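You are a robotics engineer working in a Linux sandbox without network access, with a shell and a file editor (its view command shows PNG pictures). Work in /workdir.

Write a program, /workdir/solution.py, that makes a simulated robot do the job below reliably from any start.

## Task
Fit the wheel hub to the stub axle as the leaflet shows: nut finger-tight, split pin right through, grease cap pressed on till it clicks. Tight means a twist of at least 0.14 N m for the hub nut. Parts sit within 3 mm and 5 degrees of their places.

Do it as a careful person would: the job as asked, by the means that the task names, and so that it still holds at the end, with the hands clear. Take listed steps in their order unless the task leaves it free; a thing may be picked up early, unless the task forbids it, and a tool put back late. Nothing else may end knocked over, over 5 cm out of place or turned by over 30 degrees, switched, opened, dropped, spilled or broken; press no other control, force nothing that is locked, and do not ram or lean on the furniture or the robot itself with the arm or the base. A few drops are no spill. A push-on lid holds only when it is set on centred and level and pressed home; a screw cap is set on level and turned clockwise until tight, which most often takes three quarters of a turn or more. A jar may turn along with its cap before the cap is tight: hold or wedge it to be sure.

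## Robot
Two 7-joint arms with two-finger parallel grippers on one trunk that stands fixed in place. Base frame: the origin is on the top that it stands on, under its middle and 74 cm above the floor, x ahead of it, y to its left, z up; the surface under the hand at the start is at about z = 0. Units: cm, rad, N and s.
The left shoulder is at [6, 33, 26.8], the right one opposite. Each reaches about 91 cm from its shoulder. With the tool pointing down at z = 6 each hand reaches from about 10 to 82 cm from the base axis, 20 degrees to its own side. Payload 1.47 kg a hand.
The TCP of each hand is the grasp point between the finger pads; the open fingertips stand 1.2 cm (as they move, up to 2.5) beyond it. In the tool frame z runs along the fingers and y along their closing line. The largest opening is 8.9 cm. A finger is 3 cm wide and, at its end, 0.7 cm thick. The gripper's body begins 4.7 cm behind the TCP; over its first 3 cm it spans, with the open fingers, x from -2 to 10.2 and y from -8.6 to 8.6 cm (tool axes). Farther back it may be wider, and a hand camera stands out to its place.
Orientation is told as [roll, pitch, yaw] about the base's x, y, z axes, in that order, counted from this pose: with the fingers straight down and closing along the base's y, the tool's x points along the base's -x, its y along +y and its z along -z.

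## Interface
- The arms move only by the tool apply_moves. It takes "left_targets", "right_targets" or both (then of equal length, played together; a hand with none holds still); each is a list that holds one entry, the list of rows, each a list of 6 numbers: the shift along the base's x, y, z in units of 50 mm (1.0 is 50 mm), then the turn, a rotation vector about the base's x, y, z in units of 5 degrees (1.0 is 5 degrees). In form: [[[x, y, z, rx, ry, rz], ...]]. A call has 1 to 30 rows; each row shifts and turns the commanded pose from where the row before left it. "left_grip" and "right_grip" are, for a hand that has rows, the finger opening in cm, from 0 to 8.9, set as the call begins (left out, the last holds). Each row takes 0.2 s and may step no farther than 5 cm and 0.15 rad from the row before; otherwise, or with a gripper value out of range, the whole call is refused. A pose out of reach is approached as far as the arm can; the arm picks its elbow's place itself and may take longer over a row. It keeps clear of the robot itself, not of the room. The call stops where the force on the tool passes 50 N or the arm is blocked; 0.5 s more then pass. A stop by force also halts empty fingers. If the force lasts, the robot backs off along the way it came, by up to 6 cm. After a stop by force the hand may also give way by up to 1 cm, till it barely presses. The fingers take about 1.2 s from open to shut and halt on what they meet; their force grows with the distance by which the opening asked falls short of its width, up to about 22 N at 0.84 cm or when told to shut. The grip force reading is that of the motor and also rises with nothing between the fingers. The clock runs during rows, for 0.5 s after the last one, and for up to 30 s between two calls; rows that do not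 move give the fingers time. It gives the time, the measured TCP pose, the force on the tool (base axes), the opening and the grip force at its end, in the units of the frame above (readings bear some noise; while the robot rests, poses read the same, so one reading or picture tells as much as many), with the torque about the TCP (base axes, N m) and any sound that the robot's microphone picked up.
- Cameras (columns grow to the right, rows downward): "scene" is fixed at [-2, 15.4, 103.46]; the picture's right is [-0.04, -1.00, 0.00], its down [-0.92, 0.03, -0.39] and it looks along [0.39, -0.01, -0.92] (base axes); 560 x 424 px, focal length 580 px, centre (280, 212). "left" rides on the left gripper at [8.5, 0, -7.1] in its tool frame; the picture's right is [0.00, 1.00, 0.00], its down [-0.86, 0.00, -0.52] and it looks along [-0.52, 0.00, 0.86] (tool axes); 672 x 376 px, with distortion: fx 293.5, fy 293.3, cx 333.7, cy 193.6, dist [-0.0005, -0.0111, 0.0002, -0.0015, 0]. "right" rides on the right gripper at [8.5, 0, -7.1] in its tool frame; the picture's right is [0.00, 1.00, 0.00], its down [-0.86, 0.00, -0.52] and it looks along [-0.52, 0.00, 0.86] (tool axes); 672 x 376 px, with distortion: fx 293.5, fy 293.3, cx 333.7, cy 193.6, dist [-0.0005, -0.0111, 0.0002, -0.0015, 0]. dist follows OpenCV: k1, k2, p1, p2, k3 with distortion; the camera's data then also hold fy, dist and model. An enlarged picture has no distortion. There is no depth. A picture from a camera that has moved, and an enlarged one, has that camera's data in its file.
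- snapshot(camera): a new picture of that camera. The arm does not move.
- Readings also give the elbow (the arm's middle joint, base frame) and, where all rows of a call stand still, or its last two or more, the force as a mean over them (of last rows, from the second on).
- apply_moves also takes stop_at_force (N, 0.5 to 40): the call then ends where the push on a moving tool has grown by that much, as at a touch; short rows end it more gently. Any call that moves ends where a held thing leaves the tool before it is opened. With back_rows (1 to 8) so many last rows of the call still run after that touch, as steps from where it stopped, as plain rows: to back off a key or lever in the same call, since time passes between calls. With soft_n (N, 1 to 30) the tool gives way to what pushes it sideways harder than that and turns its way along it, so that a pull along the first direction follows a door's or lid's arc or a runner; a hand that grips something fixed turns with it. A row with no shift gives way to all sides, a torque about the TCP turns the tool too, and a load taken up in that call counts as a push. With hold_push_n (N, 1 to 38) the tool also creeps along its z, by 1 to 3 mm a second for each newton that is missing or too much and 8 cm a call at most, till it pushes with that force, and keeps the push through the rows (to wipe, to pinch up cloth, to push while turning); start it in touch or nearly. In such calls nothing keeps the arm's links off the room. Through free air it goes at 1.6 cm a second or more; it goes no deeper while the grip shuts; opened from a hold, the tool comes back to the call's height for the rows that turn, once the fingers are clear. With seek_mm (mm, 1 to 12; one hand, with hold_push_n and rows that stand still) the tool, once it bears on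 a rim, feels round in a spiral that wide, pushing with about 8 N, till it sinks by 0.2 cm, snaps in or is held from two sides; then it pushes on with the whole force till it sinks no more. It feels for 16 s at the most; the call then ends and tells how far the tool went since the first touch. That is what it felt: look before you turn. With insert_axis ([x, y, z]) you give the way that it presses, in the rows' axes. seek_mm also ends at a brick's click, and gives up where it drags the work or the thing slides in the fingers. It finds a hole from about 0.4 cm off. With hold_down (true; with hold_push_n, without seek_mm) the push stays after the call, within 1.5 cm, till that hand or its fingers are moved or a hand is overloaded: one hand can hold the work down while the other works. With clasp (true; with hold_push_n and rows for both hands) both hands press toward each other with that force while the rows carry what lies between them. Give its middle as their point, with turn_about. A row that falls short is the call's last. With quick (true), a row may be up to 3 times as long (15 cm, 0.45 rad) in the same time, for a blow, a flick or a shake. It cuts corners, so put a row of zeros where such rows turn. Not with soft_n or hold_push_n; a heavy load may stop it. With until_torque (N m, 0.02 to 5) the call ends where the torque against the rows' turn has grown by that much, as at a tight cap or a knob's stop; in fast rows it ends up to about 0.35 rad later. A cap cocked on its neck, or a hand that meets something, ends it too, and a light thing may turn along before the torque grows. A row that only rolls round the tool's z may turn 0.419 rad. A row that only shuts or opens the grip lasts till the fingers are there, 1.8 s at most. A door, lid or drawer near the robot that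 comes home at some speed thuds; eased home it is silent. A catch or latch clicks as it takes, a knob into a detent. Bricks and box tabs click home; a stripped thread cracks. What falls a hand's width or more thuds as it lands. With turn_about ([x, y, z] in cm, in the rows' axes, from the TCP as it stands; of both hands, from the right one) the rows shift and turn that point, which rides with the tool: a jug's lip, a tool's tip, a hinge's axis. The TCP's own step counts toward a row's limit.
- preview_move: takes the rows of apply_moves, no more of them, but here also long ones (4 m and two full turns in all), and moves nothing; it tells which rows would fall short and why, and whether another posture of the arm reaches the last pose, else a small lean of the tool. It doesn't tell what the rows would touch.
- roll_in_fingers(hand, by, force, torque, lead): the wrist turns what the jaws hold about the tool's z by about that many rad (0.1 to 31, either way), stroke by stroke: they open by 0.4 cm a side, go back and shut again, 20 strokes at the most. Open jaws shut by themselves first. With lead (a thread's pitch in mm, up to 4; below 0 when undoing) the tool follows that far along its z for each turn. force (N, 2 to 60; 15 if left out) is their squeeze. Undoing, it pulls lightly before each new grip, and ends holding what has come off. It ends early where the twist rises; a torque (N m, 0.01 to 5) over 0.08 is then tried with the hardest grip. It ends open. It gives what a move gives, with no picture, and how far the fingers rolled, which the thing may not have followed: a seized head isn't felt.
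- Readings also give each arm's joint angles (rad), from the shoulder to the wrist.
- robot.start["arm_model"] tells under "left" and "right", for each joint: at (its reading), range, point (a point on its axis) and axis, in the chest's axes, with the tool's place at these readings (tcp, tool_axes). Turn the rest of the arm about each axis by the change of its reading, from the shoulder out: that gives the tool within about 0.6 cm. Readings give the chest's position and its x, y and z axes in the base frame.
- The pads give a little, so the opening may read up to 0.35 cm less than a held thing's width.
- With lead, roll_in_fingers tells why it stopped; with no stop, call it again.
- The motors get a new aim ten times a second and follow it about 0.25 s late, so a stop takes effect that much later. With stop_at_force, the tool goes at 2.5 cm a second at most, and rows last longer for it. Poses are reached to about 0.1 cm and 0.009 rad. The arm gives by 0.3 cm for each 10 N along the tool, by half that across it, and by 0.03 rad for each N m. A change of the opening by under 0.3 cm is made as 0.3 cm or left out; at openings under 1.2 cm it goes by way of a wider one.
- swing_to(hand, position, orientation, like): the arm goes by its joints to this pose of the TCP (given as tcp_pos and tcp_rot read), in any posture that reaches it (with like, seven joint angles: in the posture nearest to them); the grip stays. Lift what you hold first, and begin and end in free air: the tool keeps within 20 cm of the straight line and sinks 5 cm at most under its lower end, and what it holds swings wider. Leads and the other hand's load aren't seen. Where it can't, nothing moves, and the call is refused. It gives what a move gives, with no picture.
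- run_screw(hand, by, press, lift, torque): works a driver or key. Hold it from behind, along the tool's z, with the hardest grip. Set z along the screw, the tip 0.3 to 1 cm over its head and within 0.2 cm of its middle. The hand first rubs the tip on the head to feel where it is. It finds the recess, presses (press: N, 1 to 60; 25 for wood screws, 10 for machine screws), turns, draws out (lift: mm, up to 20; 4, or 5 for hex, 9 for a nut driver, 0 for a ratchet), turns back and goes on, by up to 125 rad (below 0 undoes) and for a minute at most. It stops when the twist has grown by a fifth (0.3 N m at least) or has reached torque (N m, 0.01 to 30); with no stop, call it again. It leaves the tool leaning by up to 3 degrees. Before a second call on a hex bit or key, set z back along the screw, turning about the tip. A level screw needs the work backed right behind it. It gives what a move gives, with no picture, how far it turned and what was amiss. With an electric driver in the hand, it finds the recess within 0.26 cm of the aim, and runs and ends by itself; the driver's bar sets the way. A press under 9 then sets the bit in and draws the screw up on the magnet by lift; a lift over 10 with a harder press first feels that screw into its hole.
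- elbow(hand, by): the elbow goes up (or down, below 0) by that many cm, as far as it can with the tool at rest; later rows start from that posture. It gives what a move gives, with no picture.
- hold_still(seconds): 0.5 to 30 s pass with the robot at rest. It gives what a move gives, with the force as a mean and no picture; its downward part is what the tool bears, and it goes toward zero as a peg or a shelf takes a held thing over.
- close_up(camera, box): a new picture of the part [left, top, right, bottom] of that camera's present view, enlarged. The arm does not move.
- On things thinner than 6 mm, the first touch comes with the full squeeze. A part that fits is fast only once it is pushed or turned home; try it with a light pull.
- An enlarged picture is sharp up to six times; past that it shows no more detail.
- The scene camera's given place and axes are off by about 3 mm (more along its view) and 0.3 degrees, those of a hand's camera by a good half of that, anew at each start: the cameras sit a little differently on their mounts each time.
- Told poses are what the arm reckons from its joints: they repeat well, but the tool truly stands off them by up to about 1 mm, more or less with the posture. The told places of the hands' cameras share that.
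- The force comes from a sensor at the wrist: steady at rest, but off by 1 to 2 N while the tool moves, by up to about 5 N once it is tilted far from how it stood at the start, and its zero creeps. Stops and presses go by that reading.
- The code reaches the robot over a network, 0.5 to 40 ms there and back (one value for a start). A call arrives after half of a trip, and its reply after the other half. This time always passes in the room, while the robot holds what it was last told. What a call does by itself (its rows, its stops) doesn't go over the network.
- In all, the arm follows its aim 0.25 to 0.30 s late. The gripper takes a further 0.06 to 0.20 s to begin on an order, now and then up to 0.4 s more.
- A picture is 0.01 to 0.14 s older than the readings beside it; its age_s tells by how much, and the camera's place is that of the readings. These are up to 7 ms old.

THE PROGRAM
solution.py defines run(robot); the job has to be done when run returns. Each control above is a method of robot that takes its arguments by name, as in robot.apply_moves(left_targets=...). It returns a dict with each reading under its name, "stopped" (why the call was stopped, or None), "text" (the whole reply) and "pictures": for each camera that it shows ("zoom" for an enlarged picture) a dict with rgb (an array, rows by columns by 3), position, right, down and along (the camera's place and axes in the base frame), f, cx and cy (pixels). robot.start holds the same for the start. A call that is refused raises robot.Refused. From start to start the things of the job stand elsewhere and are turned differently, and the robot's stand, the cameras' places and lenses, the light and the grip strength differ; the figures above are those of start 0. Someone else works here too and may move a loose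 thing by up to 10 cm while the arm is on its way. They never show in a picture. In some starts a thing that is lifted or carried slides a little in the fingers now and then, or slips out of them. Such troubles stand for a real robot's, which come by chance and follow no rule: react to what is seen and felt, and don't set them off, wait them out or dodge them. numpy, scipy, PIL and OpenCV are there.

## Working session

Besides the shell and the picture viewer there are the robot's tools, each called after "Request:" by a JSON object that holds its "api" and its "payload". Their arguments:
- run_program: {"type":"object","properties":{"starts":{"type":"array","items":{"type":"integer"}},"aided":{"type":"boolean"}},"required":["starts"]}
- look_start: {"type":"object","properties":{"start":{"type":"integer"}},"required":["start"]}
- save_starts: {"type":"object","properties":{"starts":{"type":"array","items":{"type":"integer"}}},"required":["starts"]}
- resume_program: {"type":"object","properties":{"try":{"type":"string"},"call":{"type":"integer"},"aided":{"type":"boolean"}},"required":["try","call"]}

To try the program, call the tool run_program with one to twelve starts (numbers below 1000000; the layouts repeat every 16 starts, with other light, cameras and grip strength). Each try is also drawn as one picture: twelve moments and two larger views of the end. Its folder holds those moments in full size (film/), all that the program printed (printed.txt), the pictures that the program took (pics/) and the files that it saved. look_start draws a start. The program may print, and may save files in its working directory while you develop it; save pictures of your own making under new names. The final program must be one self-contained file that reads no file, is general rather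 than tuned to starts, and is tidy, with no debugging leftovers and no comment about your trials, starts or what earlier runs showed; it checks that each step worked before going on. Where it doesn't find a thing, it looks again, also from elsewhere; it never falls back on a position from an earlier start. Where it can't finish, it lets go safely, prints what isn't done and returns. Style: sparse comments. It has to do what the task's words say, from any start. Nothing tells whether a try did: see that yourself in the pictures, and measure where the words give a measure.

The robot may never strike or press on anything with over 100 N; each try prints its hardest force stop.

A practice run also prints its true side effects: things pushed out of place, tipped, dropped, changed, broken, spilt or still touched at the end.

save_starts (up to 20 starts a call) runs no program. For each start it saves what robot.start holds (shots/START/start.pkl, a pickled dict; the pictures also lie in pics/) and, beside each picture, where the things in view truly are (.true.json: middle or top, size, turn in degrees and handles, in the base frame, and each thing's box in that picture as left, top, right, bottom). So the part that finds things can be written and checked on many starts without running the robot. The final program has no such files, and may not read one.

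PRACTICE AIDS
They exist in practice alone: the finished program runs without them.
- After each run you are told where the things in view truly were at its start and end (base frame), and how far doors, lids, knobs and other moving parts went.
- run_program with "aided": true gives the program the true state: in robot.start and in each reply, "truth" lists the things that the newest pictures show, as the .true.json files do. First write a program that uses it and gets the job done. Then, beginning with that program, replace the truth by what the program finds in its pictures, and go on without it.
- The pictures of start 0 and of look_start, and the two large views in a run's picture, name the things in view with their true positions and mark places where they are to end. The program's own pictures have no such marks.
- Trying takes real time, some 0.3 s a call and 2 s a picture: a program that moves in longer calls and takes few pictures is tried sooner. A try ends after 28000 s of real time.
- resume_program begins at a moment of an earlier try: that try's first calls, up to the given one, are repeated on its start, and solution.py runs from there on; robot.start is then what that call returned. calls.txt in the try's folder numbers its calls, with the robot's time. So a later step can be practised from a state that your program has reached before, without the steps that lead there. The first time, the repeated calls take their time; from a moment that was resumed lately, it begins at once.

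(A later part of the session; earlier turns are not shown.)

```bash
        """Brings the open hand over the part and looks at it closely; gives the part and the grasp."""
        place = self.arm.position
        for _ in range(5):
            self.find([kind], place)
            thing = self.loose[kind]
            grasp = self.plan_grasp(thing, tried)
            tried.append(grasp)
            self.use(grasp.arm)
            position, axes = grasp.pose(thing)
            self.travel(position - HOVER * axes[:, 2], axes, open_for(kind))
            view = self.arm.close_up(thing.middle + kind.height * 0.6 * UP, max(thing.radius, 2) + 1.3)
            seen = recognise(view, kind, thing.foot, 1.4, 0.02 if kind is PIN else 0.15)
            if seen.quality > 0.35:
                if kind.marks:
                    seen.yaw = thing.yaw + wrap(seen.yaw - thing.yaw, kind.period)
                self.loose[kind] = seen
                if flat(seen.foot - thing.foot) < 0.6 and abs(seen.yaw - thing.yaw) < 0.2:
                    return seen, grasp
            else:
                place = self.loose.pop(kind).middle
            tried.pop()
        raise Trouble(f"the {kind.name} was not where it had been seen")

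    def pick(self, kind, tried):
        thing, grasp = self.approach(kind, tried)
        arm = self.arm
        position, axes = grasp.pose(thing)
        down, draw_in = axes[:, 2], tip_reach(kind.squeeze or kind.width) - tip_reach(open_for(kind))
        if not arm.move(position - (HOVER - 1) * down, axes):
            raise Trouble(f"the hand could not get at the {kind.name}")
        feel = draw_in + 0.45 if kind.tips[0] == 0 else 0
        through = (arm.move(position - 0.5 * down, step=0.5, stop_at_force=5)
                   and arm.move(position + feel * down, step=0.12, stop_at_force=2.5))
        short = (position - arm.position) @ down + draw_in
        if not through and (not arm.stopped or short > 0.35 + draw_in):
            arm.shift(-HOVER * down)
            del self.loose[kind]
            raise Trouble(f"the hand could not get at the {kind.name}")
        if not through:
            arm.shift(-max(draw_in + 0.04, 0) * down * (kind is not PIN))
            if feel:
                thing.foot[2] -= short * abs(down[2])
        elif feel:
            arm.move(position)
        arm.grip(kind.squeeze)
        del self.loose[kind]
        self.way_back = arm.aim, arm.aim_axes
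        offset = arm.axes.T @ (thing.foot - arm.position) * [1, 0, 1]
        hold = Hold(kind, offset, arm.axes.T @ turned(UP * (thing.yaw if kind.marks else grasp.yaw(thing))))
        if not arm.holding() or not -0.8 < arm.opening - (kind.squeeze or kind.width) < 0.5:
            arm.grip(open_for(kind))
            arm.shift(-HOVER * down)
            raise Trouble(f"the fingers missed the {kind.name}")
        self.load = hold.points()
        if not arm.shift(-HOVER * down, step=1.5):
            raise Trouble(f"the {kind.name} could not be lifted")
        return hold

    def put_back(self):
        """Sets down what the hand holds, where it came from if that can be reached, and lets go."""
        arm = self.arm
        if self.way_back and arm.holding():
            position, axes = self.way_back
            try:
                self.travel(position - HOVER * axes[:, 2], axes)
                arm.move(position, step=0.3, stop_at_force=3)
            except Trouble:
                arm.move(at_height(arm.aim, 2.5), step=0.5, stop_at_force=3)
            arm.grip(arm.opening + 1.2)
            arm.shift(-HOVER * arm.axes[:, 2])
        self.way_back, self.load = None, np.zeros((0, 3))

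    def bring(self, hold, place, yaws):
        """Brings the part to place(yaw) at the best of the yaws and measures it there; gives the hold and the yaw."""
        arm = self.arm
        points = hand_points([open_for(hold.kind)])

        def cost(yaw):
            position, axes = hold.tool_pose(place(yaw), yaw)
            gap = arm.clearance(at_height(position, 11), axes, points, self.room)
            return yaws[yaw] + 0.3 * abs(arm.polar(position, axes)[3]) + max(0, 2 - gap) + 50 * (not arm.can_take(position, axes))

        yaw = min(yaws, key=cost)
        self.travel(*hold.tool_pose(place(yaw), yaw))
        for _ in range(3):
            before, hold = hold, measure_hold(arm, hold) if arm.holding() else None
            if hold is None:
                raise Trouble(f"the {before.kind.name} is not in the hand as it should be")
            position, axes = hold.tool_pose(place(yaw), yaw)
            close = arm.at(position, axes, 0.4)
            arm.move(position, axes, step=0.5)
            if close:
                break
        return hold, yaw

    def lower(self, hold, yaw):
        """Threads the part down the axle as far as it and the hand can go, giving way where it catches."""
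        arm, kind = self.arm, hold.kind
        position, axes = hold.tool_pose(arm.axle + (kind.seat - 0.3) * UP, yaw)
        position[2] = max(position[2], arm.axle[2] + AXLE_TOP - PALM)
        if kind in (SMALL, WASHER):
            position[2] = max(position[2], arm.axle[2] + HUB_TOP + 0.08 - (hand_points([arm.opening]) @ axes[2]).min())
        free = arm.reading("ft_force")
        for attempt in range(8):
            if arm.move(position, step=0.3, stop_at_force=4):
                return
            if not arm.holding():
                raise Trouble(f"the {kind.name} slipped from the fingers")
            if arm.position[2] < position[2] + 0.5 and (attempt or hold.foot(arm)[2] < arm.axle[2] + kind.seat + 0.2):
                return
            sideways = (arm.reading("ft_force") - free) * [1, 1, 0]
            nudge = 0.02 * sideways if flat(sideways) > 1 else 0.04 * attempt * heading(2.4 * attempt)
            position = at_height(arm.position + nudge, position[2])
            arm.move(at_height(position, arm.position[2] + 0.25))
        if hold.foot(arm)[2] > arm.axle[2] + kind.seat + 2.5:
            arm.move(at_height(arm.aim, AXLE_TOP + 1 - (axes @ hold.offset)[2]), step=0.5)
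            raise Trouble(f"the {kind.name} does not go down the axle")

    def let_go(self, kind, opening=None):
        self.arm.grip(opening or kind.width + 0.9)
        self.way_back, self.load = None, np.zeros((0, 3))
        self.arm.move(at_height(self.arm.aim, 19), step=1.5)

    def on_axle(self, kind, seat):
        """The part as it shows on the axle, at its seat or above."""
        arm = self.arm
        view = arm.close_up(arm.axle + (seat + kind.height) * UP, kind.radius + 1.0)
        feet = arm.axle + np.outer(np.arange(seat - 0.15, seat + 2.5, 0.04), UP)
        scores = search(view, circles(kind.rims, bearing(view.place - arm.axle)), feet, 0.04)
        things = [settle(view, kind, foot, 0.1) for foot in (arm.axle + seat * UP, feet[scores.argmax()])]
        return things[things[1].quality > things[0].quality + 0.05]

    def seated(self, thing, seat):
        miss = thing.foot - self.arm.axle - seat * UP
        return thing.quality > 0.25 and flat(miss) < 0.25 and abs(miss[2]) < 0.22

    def slide_on(self, kind, tried):
        """Takes the part, threads it on to the axle and checks that it sits."""
        hold = self.pick(kind, tried)
        yaws = {self.hole + turn: 0 for turn in np.arange(0, 2 * PI - 0.1, kind.period or PI / 2)}
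        hold, yaw = self.bring(hold, lambda _: self.arm.axle + (AXLE_TOP + 0.8) * UP, yaws)
        self.lower(hold, yaw)
        self.let_go(kind)
        thing = self.on_axle(kind, kind.seat)
        if not self.seated(thing, kind.seat):
            raise Trouble(f"the {kind.name} does not sit in its place")
        return thing

    def tighten(self, nut):
        """Runs the nut down stroke by stroke, then turns it on until the twist is well over what is asked."""
        arm = self.arm
        position, points = arm.axle + (NUT_SEAT + 0.35 + tip_reach(NUT.width)) * UP, hand_points([3.5])
        outward = arm.outward_yaw(arm.axle)
        rolls = np.linspace(-WRIST_RANGE, WRIST_RANGE, 30)
        clear = [arm.clearance(position, tool_axes(outward - roll), points, self.room) > 0 for roll in rolls]
        runs, _ = ndimage.label(clear)
        first, last = rolls[runs == np.bincount(runs, clear).argmax()][[0, -1]] + [0.1, -0.1]
        roll = first + (outward - nut.yaw - first) % NUT.period
        self.travel(position + 3 * UP, tool_axes(outward - roll), 3.5)
        if not arm.move(position, step=0.4, stop_at_force=4):
            raise Trouble("the fingers do not get round the hub nut")
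        total, full = 0.0, 2 * PI * (NUT.seat - NUT_SEAT) / THREAD_LEAD
        while total < 1.6 * full:
            arm.grip(0)
            if not arm.holding():
                raise Trouble("the fingers missed the hub nut")
            slack, stroke = arm.reading("moment")[2], last - roll
            free = arm.roll(-stroke, 0.4 if total + stroke < 0.85 * full else 0.15,
                            -THREAD_LEAD * stroke / (2 * PI), until_torque=0.12)
            tight = not free and self.nip_up(slack)
            now = roll + stroke + wrap(outward - yaw_and_lean(arm.axes)[0] - roll - stroke)
            total += max(now - roll, 0.5)
            arm.grip(3.5)
            if tight:
                arm.move(at_height(arm.aim, 19), step=1.5)
                return
            roll = first + (now - first) % NUT.period
            arm.roll(now - roll, rise=position[2] - arm.aim[2])
            if not arm.at(position, tool_axes(outward - roll), 0.1):
                arm.move(position, tool_axes(outward - roll))
        raise Trouble("the hub nut does not come tight")

    def nip_up(self, slack):
        arm = self.arm
        for _ in range(12):
            arm.play([[0, 0, 0, 0, 0, -0.05]] + [np.zeros(6)] * 2)
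            twist = arm.reading("moment")[2] - slack
            if twist > TIGHT or twist < 0.06:
                break
        return twist > 0.18

    def fit_nut(self, tried):
        nut = self.slide_on(NUT, tried)
        for _ in range(3):
            self.tighten(nut)
            nut = self.on_axle(NUT, NUT_SEAT)
            if self.seated(nut, NUT_SEAT):
                return nut
        raise Trouble("the hub nut is not down on its washer")

    def fit_pin(self, tried):
        hold = self.pick(PIN, tried)
        arm = self.arm

        def eye(yaw, past, height=HOLE_HEIGHT):
            return arm.axle + (past - EYE_TO_MIDDLE) * heading(yaw) + (height - PIN.height / 2) * UP

        hold, yaw = self.bring(hold, lambda yaw: eye(yaw, -4.0, HOLE_HEIGHT + 1.2), {self.hole: 0, self.hole + PI: 5})
        aside = heading(yaw + PI / 2)
        for up, left in ((0, 0), (0.15, 0), (-0.15, 0), (0, 0.13), (0, -0.13), (0.3, 0), (-0.28, 0)):
            miss = up * UP + left * aside
            arm.move(*hold.tool_pose(eye(yaw, -3.5) + miss, yaw), step=0.5)
            if arm.move(*hold.tool_pose(eye(yaw, -1.0) + miss, yaw), step=0.15, stop_at_force=4):
                break
        else:
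            arm.move(*hold.tool_pose(eye(yaw, -4.0), yaw), step=0.5)
            raise Trouble("the split pin does not go into its hole")
        arm.move(*hold.tool_pose(eye(yaw, PIN_PAST_MIDDLE) + miss, yaw), step=0.12, stop_at_force=4)
        arm.shift(-0.13 * UP)
        self.let_go(PIN, 1.8)
        return Thing(PIN, eye(yaw, PIN_PAST_MIDDLE), yaw)

    def fit_cap(self, tried):
        cap = self.slide_on(CAP, tried)
        arm = self.arm
        self.touch(arm.axle + (CAP.seat + CAP.height) * UP)
        for force in (12, 22, 32, 38):
            arm.play([np.zeros(6)] * 10, hold_push_n=force)
            clicked = any(sound in arm.readings["text"] for sound in ("snap", "click"))
            if clicked:
                break
        arm.shift(5 * UP, step=1.5)
        if not clicked:
            raise Trouble("the grease cap did not click home")
        return cap

    def fit(self, kind):
        special = {NUT: self.fit_nut, PIN: self.fit_pin, CAP: self.fit_cap}
        tried = []
        for attempts_left in reversed(range(6)):
            try:
                thing = special[kind](tried) if kind in special else self.slide_on(kind, tried)
                break
            except Trouble:
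                self.put_back()
                if not attempts_left:
                    raise
        self.stack.append(solid_of(thing))
        self.to_fit.remove(kind)


def run(robot):
    job = Job(robot)
    try:
        job.find_fixtures()
        job.find(ORDER)
        for kind in ORDER:
            job.fit(kind)
    except Trouble as trouble:
        print(f"Stopped: {trouble}. Not fitted: {', '.join(kind.name for kind in job.to_fit)}.")
    try:
        job.park()
    except Trouble as trouble:
        print(f"The hand is not drawn back all the way: {trouble}.")
E
sed -i 's/^from dataclasses import dataclass, field/from dataclasses import dataclass\nfrom itertools import product/' src/a_geom.py
cat > dev/log.py <<'E'


import pickle,functools,traceback
np.set_printoptions(precision=2,suppress=True,linewidth=200)
LOG=open('log.txt','w'); JOB=[None]; VIEWS=[]; TRUE={}
def L(*a): print(f"{JOB[0].arm.readings.get('time_s',0):6.1f}" if JOB[0] else '',*a,file=LOG,flush=True)
def short(x):
    if isinstance(x,Kind): return x.name
    if isinstance(x,Thing): return f'<{x.kind.name} {x.foot} {np.degrees(x.yaw):.1f} q{x.quality:.2f}>'
    if isinstance(x,Grasp): return f'<{x.arm.side} turn {np.degrees(x.turn):.0f} lean {x.lean} shift {x.shift}>'
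    if isinstance(x,Hold): return f'<hold {x.offset} pitch {np.degrees(np.arctan2(x.axes[0,2],-x.axes[2,2])):.1f} yaw {np.degrees(np.arctan2(x.axes[1,0],-x.axes[0,0])):.1f}>'
    if isinstance(x,(tuple,list)): return ' '.join(short(y) for y in x)
    if isinstance(x,float): return f'{x:.2f}'
    return str(x)
def state(a=None):
    a=a or JOB[0].arm; return f"p{a.position} F{a.reading('ft_force')} Mz{a.reading('moment')[2]} o{a.opening} g{a.reading('finger_force')}"
def true(kind):
    key={'grease seal':'seal','large bearing':'large','small bearing':'small','bearing spacer':'spacer'}.get(kind.name,kind.name)
    return ' '.join(f"TRUE {t['centre']} z{t['foot_top_z']} yaw {t['yaw']} tilt {t['tilt']}" for n,t in TRUE.items() if key in n)
def spy(owner,name,extra=None):
    f=getattr(owner,name) if owner else globals()[name]
    @functools.wraps(f)
    def g(*a,**k):
        try: r=f(*a,**k)
        except Trouble as e:
            if not getattr(e,'told',0): L('TROUBLE in',name,':',e,state()); print('TROUBLE',JOB[0].arm.readings.get('time_s'),e); e.told=1
            raise
        if extra is not False: L(name,'->',short(r),extra(*a) if extra else '')
        return r
    setattr(owner,name,g) if owner else globals().__setitem__(name,g)
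_init=Job.__init__
class Tap:
    def __init__(s,r): s.r=r; s.start=r.start; s.Refused=r.Refused; s.n=0
    def __getattr__(s,n):
        def call(**k):
            s.n+=1
            try: r=getattr(s.r,n)(**k)
            except s.Refused as e: L('   refused',n,str(e)[:200]); raise
            t=r.get('truth') or []
            for x in (t['things'] if isinstance(t,dict) else t): TRUE[x['name']]=x
            odd=[l[:150] for l in r['text'].split('\n') if any(w in l for w in('heard','out of reach','stopped','left the','slip'))]
            side='left' if 'left_targets' in k or k.get('hand')=='left' else 'right'
            if odd or n=='swing_to': L(f'   #{s.n}',n,r.get(side+'_tcp_pos'),'F',r.get(side+'_ft_force'),[o.replace('the force on the tool changed by as much as was asked','touch').split('; the comm')[0] for o in odd])
            return r
        return call
def init(s,robot): _init(s,Tap(robot)); JOB[0]=s
Job.__init__=init
_cu=Arm.close_up
def cu(s,*a):
    v=_cu(s,*a); VIEWS.append((s.robot.n,s.bench,s.position,s.axes,s.opening,{k:x for k,x in v.__dict__.items() if k not in('tint','bare','smoothed','rgb','blue','light')})); pickle.dump(VIEWS,open('views.pkl','wb')); return v
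Arm.close_up=cu
Q=[]
_sh=sharpness
def sharpness(*a):
    q=_sh(*a); Q.append(round(q,2)); return q
N=lambda: f'#{JOB[0].arm.robot.n}'
spy(Bench,'calibrate',lambda s:f'{s.arm.side} {s.arm.axle} {np.degrees(s.hole):.1f} {s.arm.mount_error*[1,1,1,100,100,100]}')
spy(Bench,'look_round',lambda s:f'{N()} missing {[k.name for k in s.to_fit if k not in s.loose]}')
spy(Bench,'note',lambda s,t:N()+short(t))
for n in('travel','find','touch'): spy(Bench,n,False)
spy(Job,'plan_grasp'); spy(Job,'approach',lambda s,k,t:N()+' '+true(k)); spy(Job,'pick',lambda *a:state())
spy(None,'measure_hold',lambda a,h:f'{N()} q{Q[-3:]} o{a.opening} g{a.reading("finger_force")} foot {h.foot(a)} '+true(h.kind))
spy(Job,'bring',False); spy(Job,'lower',lambda s,h,y:f'foot {h.foot(s.arm)-s.arm.axle} '+state())
spy(Job,'on_axle',lambda s,k,z:f'{N()} axle {s.arm.axle} '+true(k)); spy(Job,'nip_up',lambda *a:state()); spy(Job,'put_back',lambda s:N())
for n in('slide_on','tighten','fit_nut','fit_pin','fit_cap'): spy(Job,n,False)
spy(Job,'fit',lambda s,k:f'======== {k.name} {N()}')
E
./mk.sh dev/log.py; cd tmp && python3 -c "exec(open('/workdir/solution.py').read())"; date
```

```text
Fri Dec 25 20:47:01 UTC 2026
```

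Request:
{"api": "run_program", "payload": {"starts": [38], "aided": true}}

```text
start 38: the program ran to its end; ended at 127 s after 88 calls; force stops 0; side effects: none; picture: runs/026_start38/film.png
truly, at the start (base frame, cm): brown grease seal middle [17.1, -1.2, 0.4], turned 71.0 degrees; large taper bearing middle [44.1, -20.9, 0.8], turned -22.0 degrees; black bearing spacer middle [25.9, -20.8, 1.1], turned 67.0 degrees; wheel hub middle [30.1, -6.7, 2.7], turned -142.0 degrees; small taper bearing middle [37.8, 0.9, 0.7], turned 130.0 degrees; thrust washer middle [64.8, -20.6, 1.5], turned -39.0 degrees; slotted nut lock middle [35.4, -38.2, 0.9], turned 5.0 degrees; split pin middle [69.6, -24.6, 1.5], turned -39.0 degrees; orange centring ring middle [58.0, -26.3, 0.5], turned -162.0 degrees; hub nut middle [36.7, -25.7, 0.5], turned -160.0 degrees; grease cap middle [48.8, -13.5, 1.9], turned -60.0 degrees; leaflet middle [54.7, 10.0, 13.3], turned -50.0 degrees; ribbed parts rest middle [67.4, -22.7, 0.7], turned -39.0 degrees
truly, at the end (base frame, cm): brown grease seal middle [17.1, -1.2, 0.4], turned 71.0 degrees; large taper bearing middle [44.1, -20.9, 0.8], turned -22.0 degrees; black bearing spacer middle [25.9, -20.8, 1.1], turned 67.0 degrees; wheel hub middle [30.1, -6.7, 2.7], turned -142.0 degrees; small taper bearing middle [37.8, 0.9, 0.7], turned 130.0 degrees; thrust washer middle [64.8, -20.6, 1.5], turned -39.0 degrees; slotted nut lock middle [35.4, -38.2, 0.9], turned 5.0 degrees; split pin middle [69.6, -24.6, 1.5], turned -39.0 degrees; orange centring ring middle [58.0, -26.3, 0.5], turned -162.0 degrees; hub nut middle [36.7, -25.7, 0.5], turned -160.0 degrees; grease cap middle [48.8, -13.5,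 1.9], turned -60.0 degrees
TROUBLE 120.7 the right arm was held up on its way
TROUBLE 121.5 the right arm was held up on its way
TROUBLE 122.2 the right arm was held up on its way
TROUBLE 123.0 the right arm was held up on its way
TROUBLE 123.8 the right arm was held up on its way
TROUBLE 124.5 the right arm was held up on its way
TROUBLE 125.3 the right arm was held up on its way
TROUBLE 126.1 the right arm was held up on its way
TROUBLE 126.1 not found: small bearing
Stopped: not found: small bearing. Not fitted: grease seal, large bearing, bearing spacer, wheel hub, small bearing, thrust washer, hub nut, nut lock, split pin, centring ring, grease cap.
TROUBLE 126.8 the right arm was held up on its way
The hand is not drawn back all the way: the right arm was held up on its way.
```

```bash
cd /workdir && ls && wc -l src/*.py && cat runs/026_start38/log.txt | cut -c1-260 | head -120
```

```text
dev
mk.sh
pics
runs
shots
solution.py
src
start0
tmp
   64 src/a_geom.py
  224 src/b_view.py
  168 src/c_parts.py
  103 src/d_find.py
   89 src/e_room.py
  189 src/f_arm.py
  181 src/g_bench.py
  418 src/h_job.py
 1436 total
   5.5    #6 swing_to [30.73, -36.87, 59.94] F [-0.6, 0.0, -0.3] []
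  14.2    #8 swing_to [36.38, -15.51, 59.97] F [-0.1, -0.1, 0.0] []
  21.9    #12 swing_to [36.37, -15.57, 22.99] F [-0.4, -0.2, -0.1] []
  29.6    #19 swing_to [36.36, -15.48, 22.01] F [0.1, -0.1, -0.2] []
  35.3    #23 swing_to [36.38, -15.51, 17.51] F [0.2, 0.4, 0.0] []
  43.4    #31 apply_moves [36.63, -15.53, 15.44] F [0.0, 0.0, 0.2] ['stopped in row 11 (right hand): touch']
  47.4 calibrate -> None right [ 36.66 -15.55  -0.01] 135.3 [ 0.08  0.06  0.11 -0.01  0.11  0.04]
  51.9 note -> None #36<hub nut [ 36.57 -25.64  -0.01] 46.2 q0.53>
  51.9 note -> None #37<nut lock [ 35.37 -38.24   0.  ] 4.8 q0.60>
  51.9 note -> None #38<large bearing [ 44.   -20.92   0.  ] -0.0 q0.73>
  51.9 note -> None #39<centring ring [ 57.83 -26.15  -0.  ] 0.0 q0.73>
  51.9 note -> None #40<thrust washer [ 64.62 -20.44   1.3 ] 0.0 q0.69>
  51.9 note -> None #40<split pin [ 70.69 -25.37   1.3 ] 140.6 q0.67>
  51.9 look_round -> None #40 missing ['grease seal', 'bearing spacer', 'wheel hub', 'small bearing', 'grease cap']
  58.5 note -> None #43<grease cap [ 48.61 -13.39   0.01] -0.0 q0.57>
  58.5 note -> None #45<bearing spacer [ 25.84 -20.74   0.01] -0.0 q0.91>
  58.5 look_round -> None #45 missing ['grease seal', 'wheel hub', 'small bearing']
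  63.2    #47 swing_to [36.66, -15.6, 32.97] F [0.0, -0.1, 0.0] []
  64.5 note -> None #49<wheel hub [30.09 -6.78  0.03] 36.9 q0.58>
  64.5 note -> None #50<grease seal [17.   -1.37  0.01] -0.0 q0.87>
  64.5 look_round -> None #50 missing ['small bearing']
  68.9    #52 swing_to [36.62, -15.61, 32.97] F [0.0, 0.4, 0.2] []
  70.0 look_round -> None #53 missing ['small bearing']
  74.3 look_round -> None #55 missing ['small bearing']
  77.6    #57 swing_to [15.38, -5.78, 32.96] F [-0.4, -0.1, 0.3] []
  78.7 look_round -> None #58 missing ['small bearing']
  85.0    #60 swing_to [46.72, -36.71, 33.0] F [-0.6, 0.4, -0.1] []
  87.7 look_round -> None #61 missing ['small bearing']
  91.0 look_round -> None #63 missing ['small bearing']
  94.2    #65 swing_to [46.69, -36.73, 32.99] F [-0.3, 0.3, -0.1] []
  95.3 look_round -> None #66 missing ['small bearing']
  98.7 look_round -> None #68 missing ['small bearing']
 107.0 look_round -> None #71 missing ['small bearing']
 110.4 look_round -> None #73 missing ['small bearing']
 113.7    #75 swing_to [59.5, -52.21, 32.99] F [0.0, 0.5, -0.2] []
 114.7 look_round -> None #76 missing ['small bearing']
 118.0    #78 swing_to [59.47, -52.23, 32.98] F [0.1, -0.1, 0.0] []
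 118.9 look_round -> None #79 missing ['small bearing']
 118.9    #80 apply_moves [59.34, -52.19, 44.56] F [-0.2, 0.4, -0.2] ['right hand out of reach, approached as far as the arm can: row 5 (row 5: the arm is stretched; short by 1.9 cm and 0.0 rad)']
 120.7 TROUBLE in travel : the right arm was held up on its way p[ 59.34 -52.19  44.56] F[-0.2  0.4 -0.2] Mz0.01 o8.88 g0.0
 120.7    #81 apply_moves [59.21, -52.16, 44.66] F [0.0, 0.2, -0.2] ['right hand out of reach, approached as far as the arm can: row 1 (row 1: the arm is stretched; short by 2.4 cm and 0.0 rad)']
 121.5 TROUBLE in travel : the right arm was held up on its way p[ 59.21 -52.16  44.66] F[ 0.   0.2 -0.2] Mz0.01 o8.88 g0.2
 121.5    #82 apply_moves [59.14, -52.06, 44.84] F [-0.1, -0.6, -0.5] ['right hand out of reach, approached as far as the arm can: row 1 (row 1: the arm is stretched; short by 2.4 cm and 0.0 rad)']
 122.2 TROUBLE in travel : the right arm was held up on its way p[ 59.14 -52.06  44.84] F[-0.1 -0.6 -0.5] Mz0.01 o8.88 g0.0
 122.2    #83 apply_moves [59.02, -52.05, 44.93] F [0.2, -0.3, -0.3] ['right hand out of reach, approached as far as the arm can: row 1 (row 1: the arm is stretched; short by 2.4 cm and 0.0 rad)']
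 123.0 TROUBLE in travel : the right arm was held up on its way p[ 59.02 -52.05  44.93] F[ 0.2 -0.3 -0.3] Mz0.01 o8.88 g0.2
 123.0    #84 apply_moves [58.92, -52.05, 45.09] F [-0.3, -0.1, -0.1] ['right hand out of reach, approached as far as the arm can: row 1 (row 1: the arm is stretched; short by 2.4 cm and 0.0 rad)']
 123.8 TROUBLE in travel : the right arm was held up on its way p[ 58.92 -52.05  45.09] F[-0.3 -0.1 -0.1] Mz0.01 o8.88 g0.1
 123.8    #85 apply_moves [58.9, -52.04, 45.12] F [-0.2, 0.0, -0.3] ['right hand out of reach, approached as far as the arm can: row 1 (row 1: the arm is stretched; short by 2.9 cm and 0.0 rad)']
 124.5 TROUBLE in travel : the right arm was held up on its way p[ 58.9  -52.04  45.12] F[-0.2  0.  -0.3] Mz0.01 o8.88 g0.1
 124.5    #86 apply_moves [58.87, -52.04, 45.29] F [0.2, -0.1, -0.3] ['right hand out of reach, approached as far as the arm can: row 1 (row 1: the arm is stretched; short by 2.9 cm and 0.0 rad)']
 125.3 TROUBLE in travel : the right arm was held up on its way p[ 58.87 -52.04  45.29] F[ 0.2 -0.1 -0.3] Mz0.01 o8.88 g0.0
 125.3    #87 apply_moves [58.86, -52.05, 45.3] F [0.0, -0.2, -0.3] ['right hand out of reach, approached as far as the arm can: row 1 (row 1: the arm is stretched; short by 2.9 cm and 0.0 rad)']
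 126.1 TROUBLE in travel : the right arm was held up on its way p[ 58.86 -52.05  45.3 ] F[ 0.  -0.2 -0.3] Mz0.01 o8.88 g0.1
 126.1 TROUBLE in find : not found: small bearing p[ 58.86 -52.05  45.3 ] F[ 0.  -0.2 -0.3] Mz0.01 o8.88 g0.1
 126.1    #88 apply_moves [58.76, -51.93, 45.42] F [0.0, 0.2, -0.3] ['right hand out of reach, approached as far as the arm can: row 1 (row 1: the arm is stretched; short by 2.9 cm and 0.0 rad)']
 126.8 TROUBLE in travel : the right arm was held up on its way p[ 58.76 -51.93  45.42] F[ 0.   0.2 -0.3] Mz0.01 o8.88 g0.1
```

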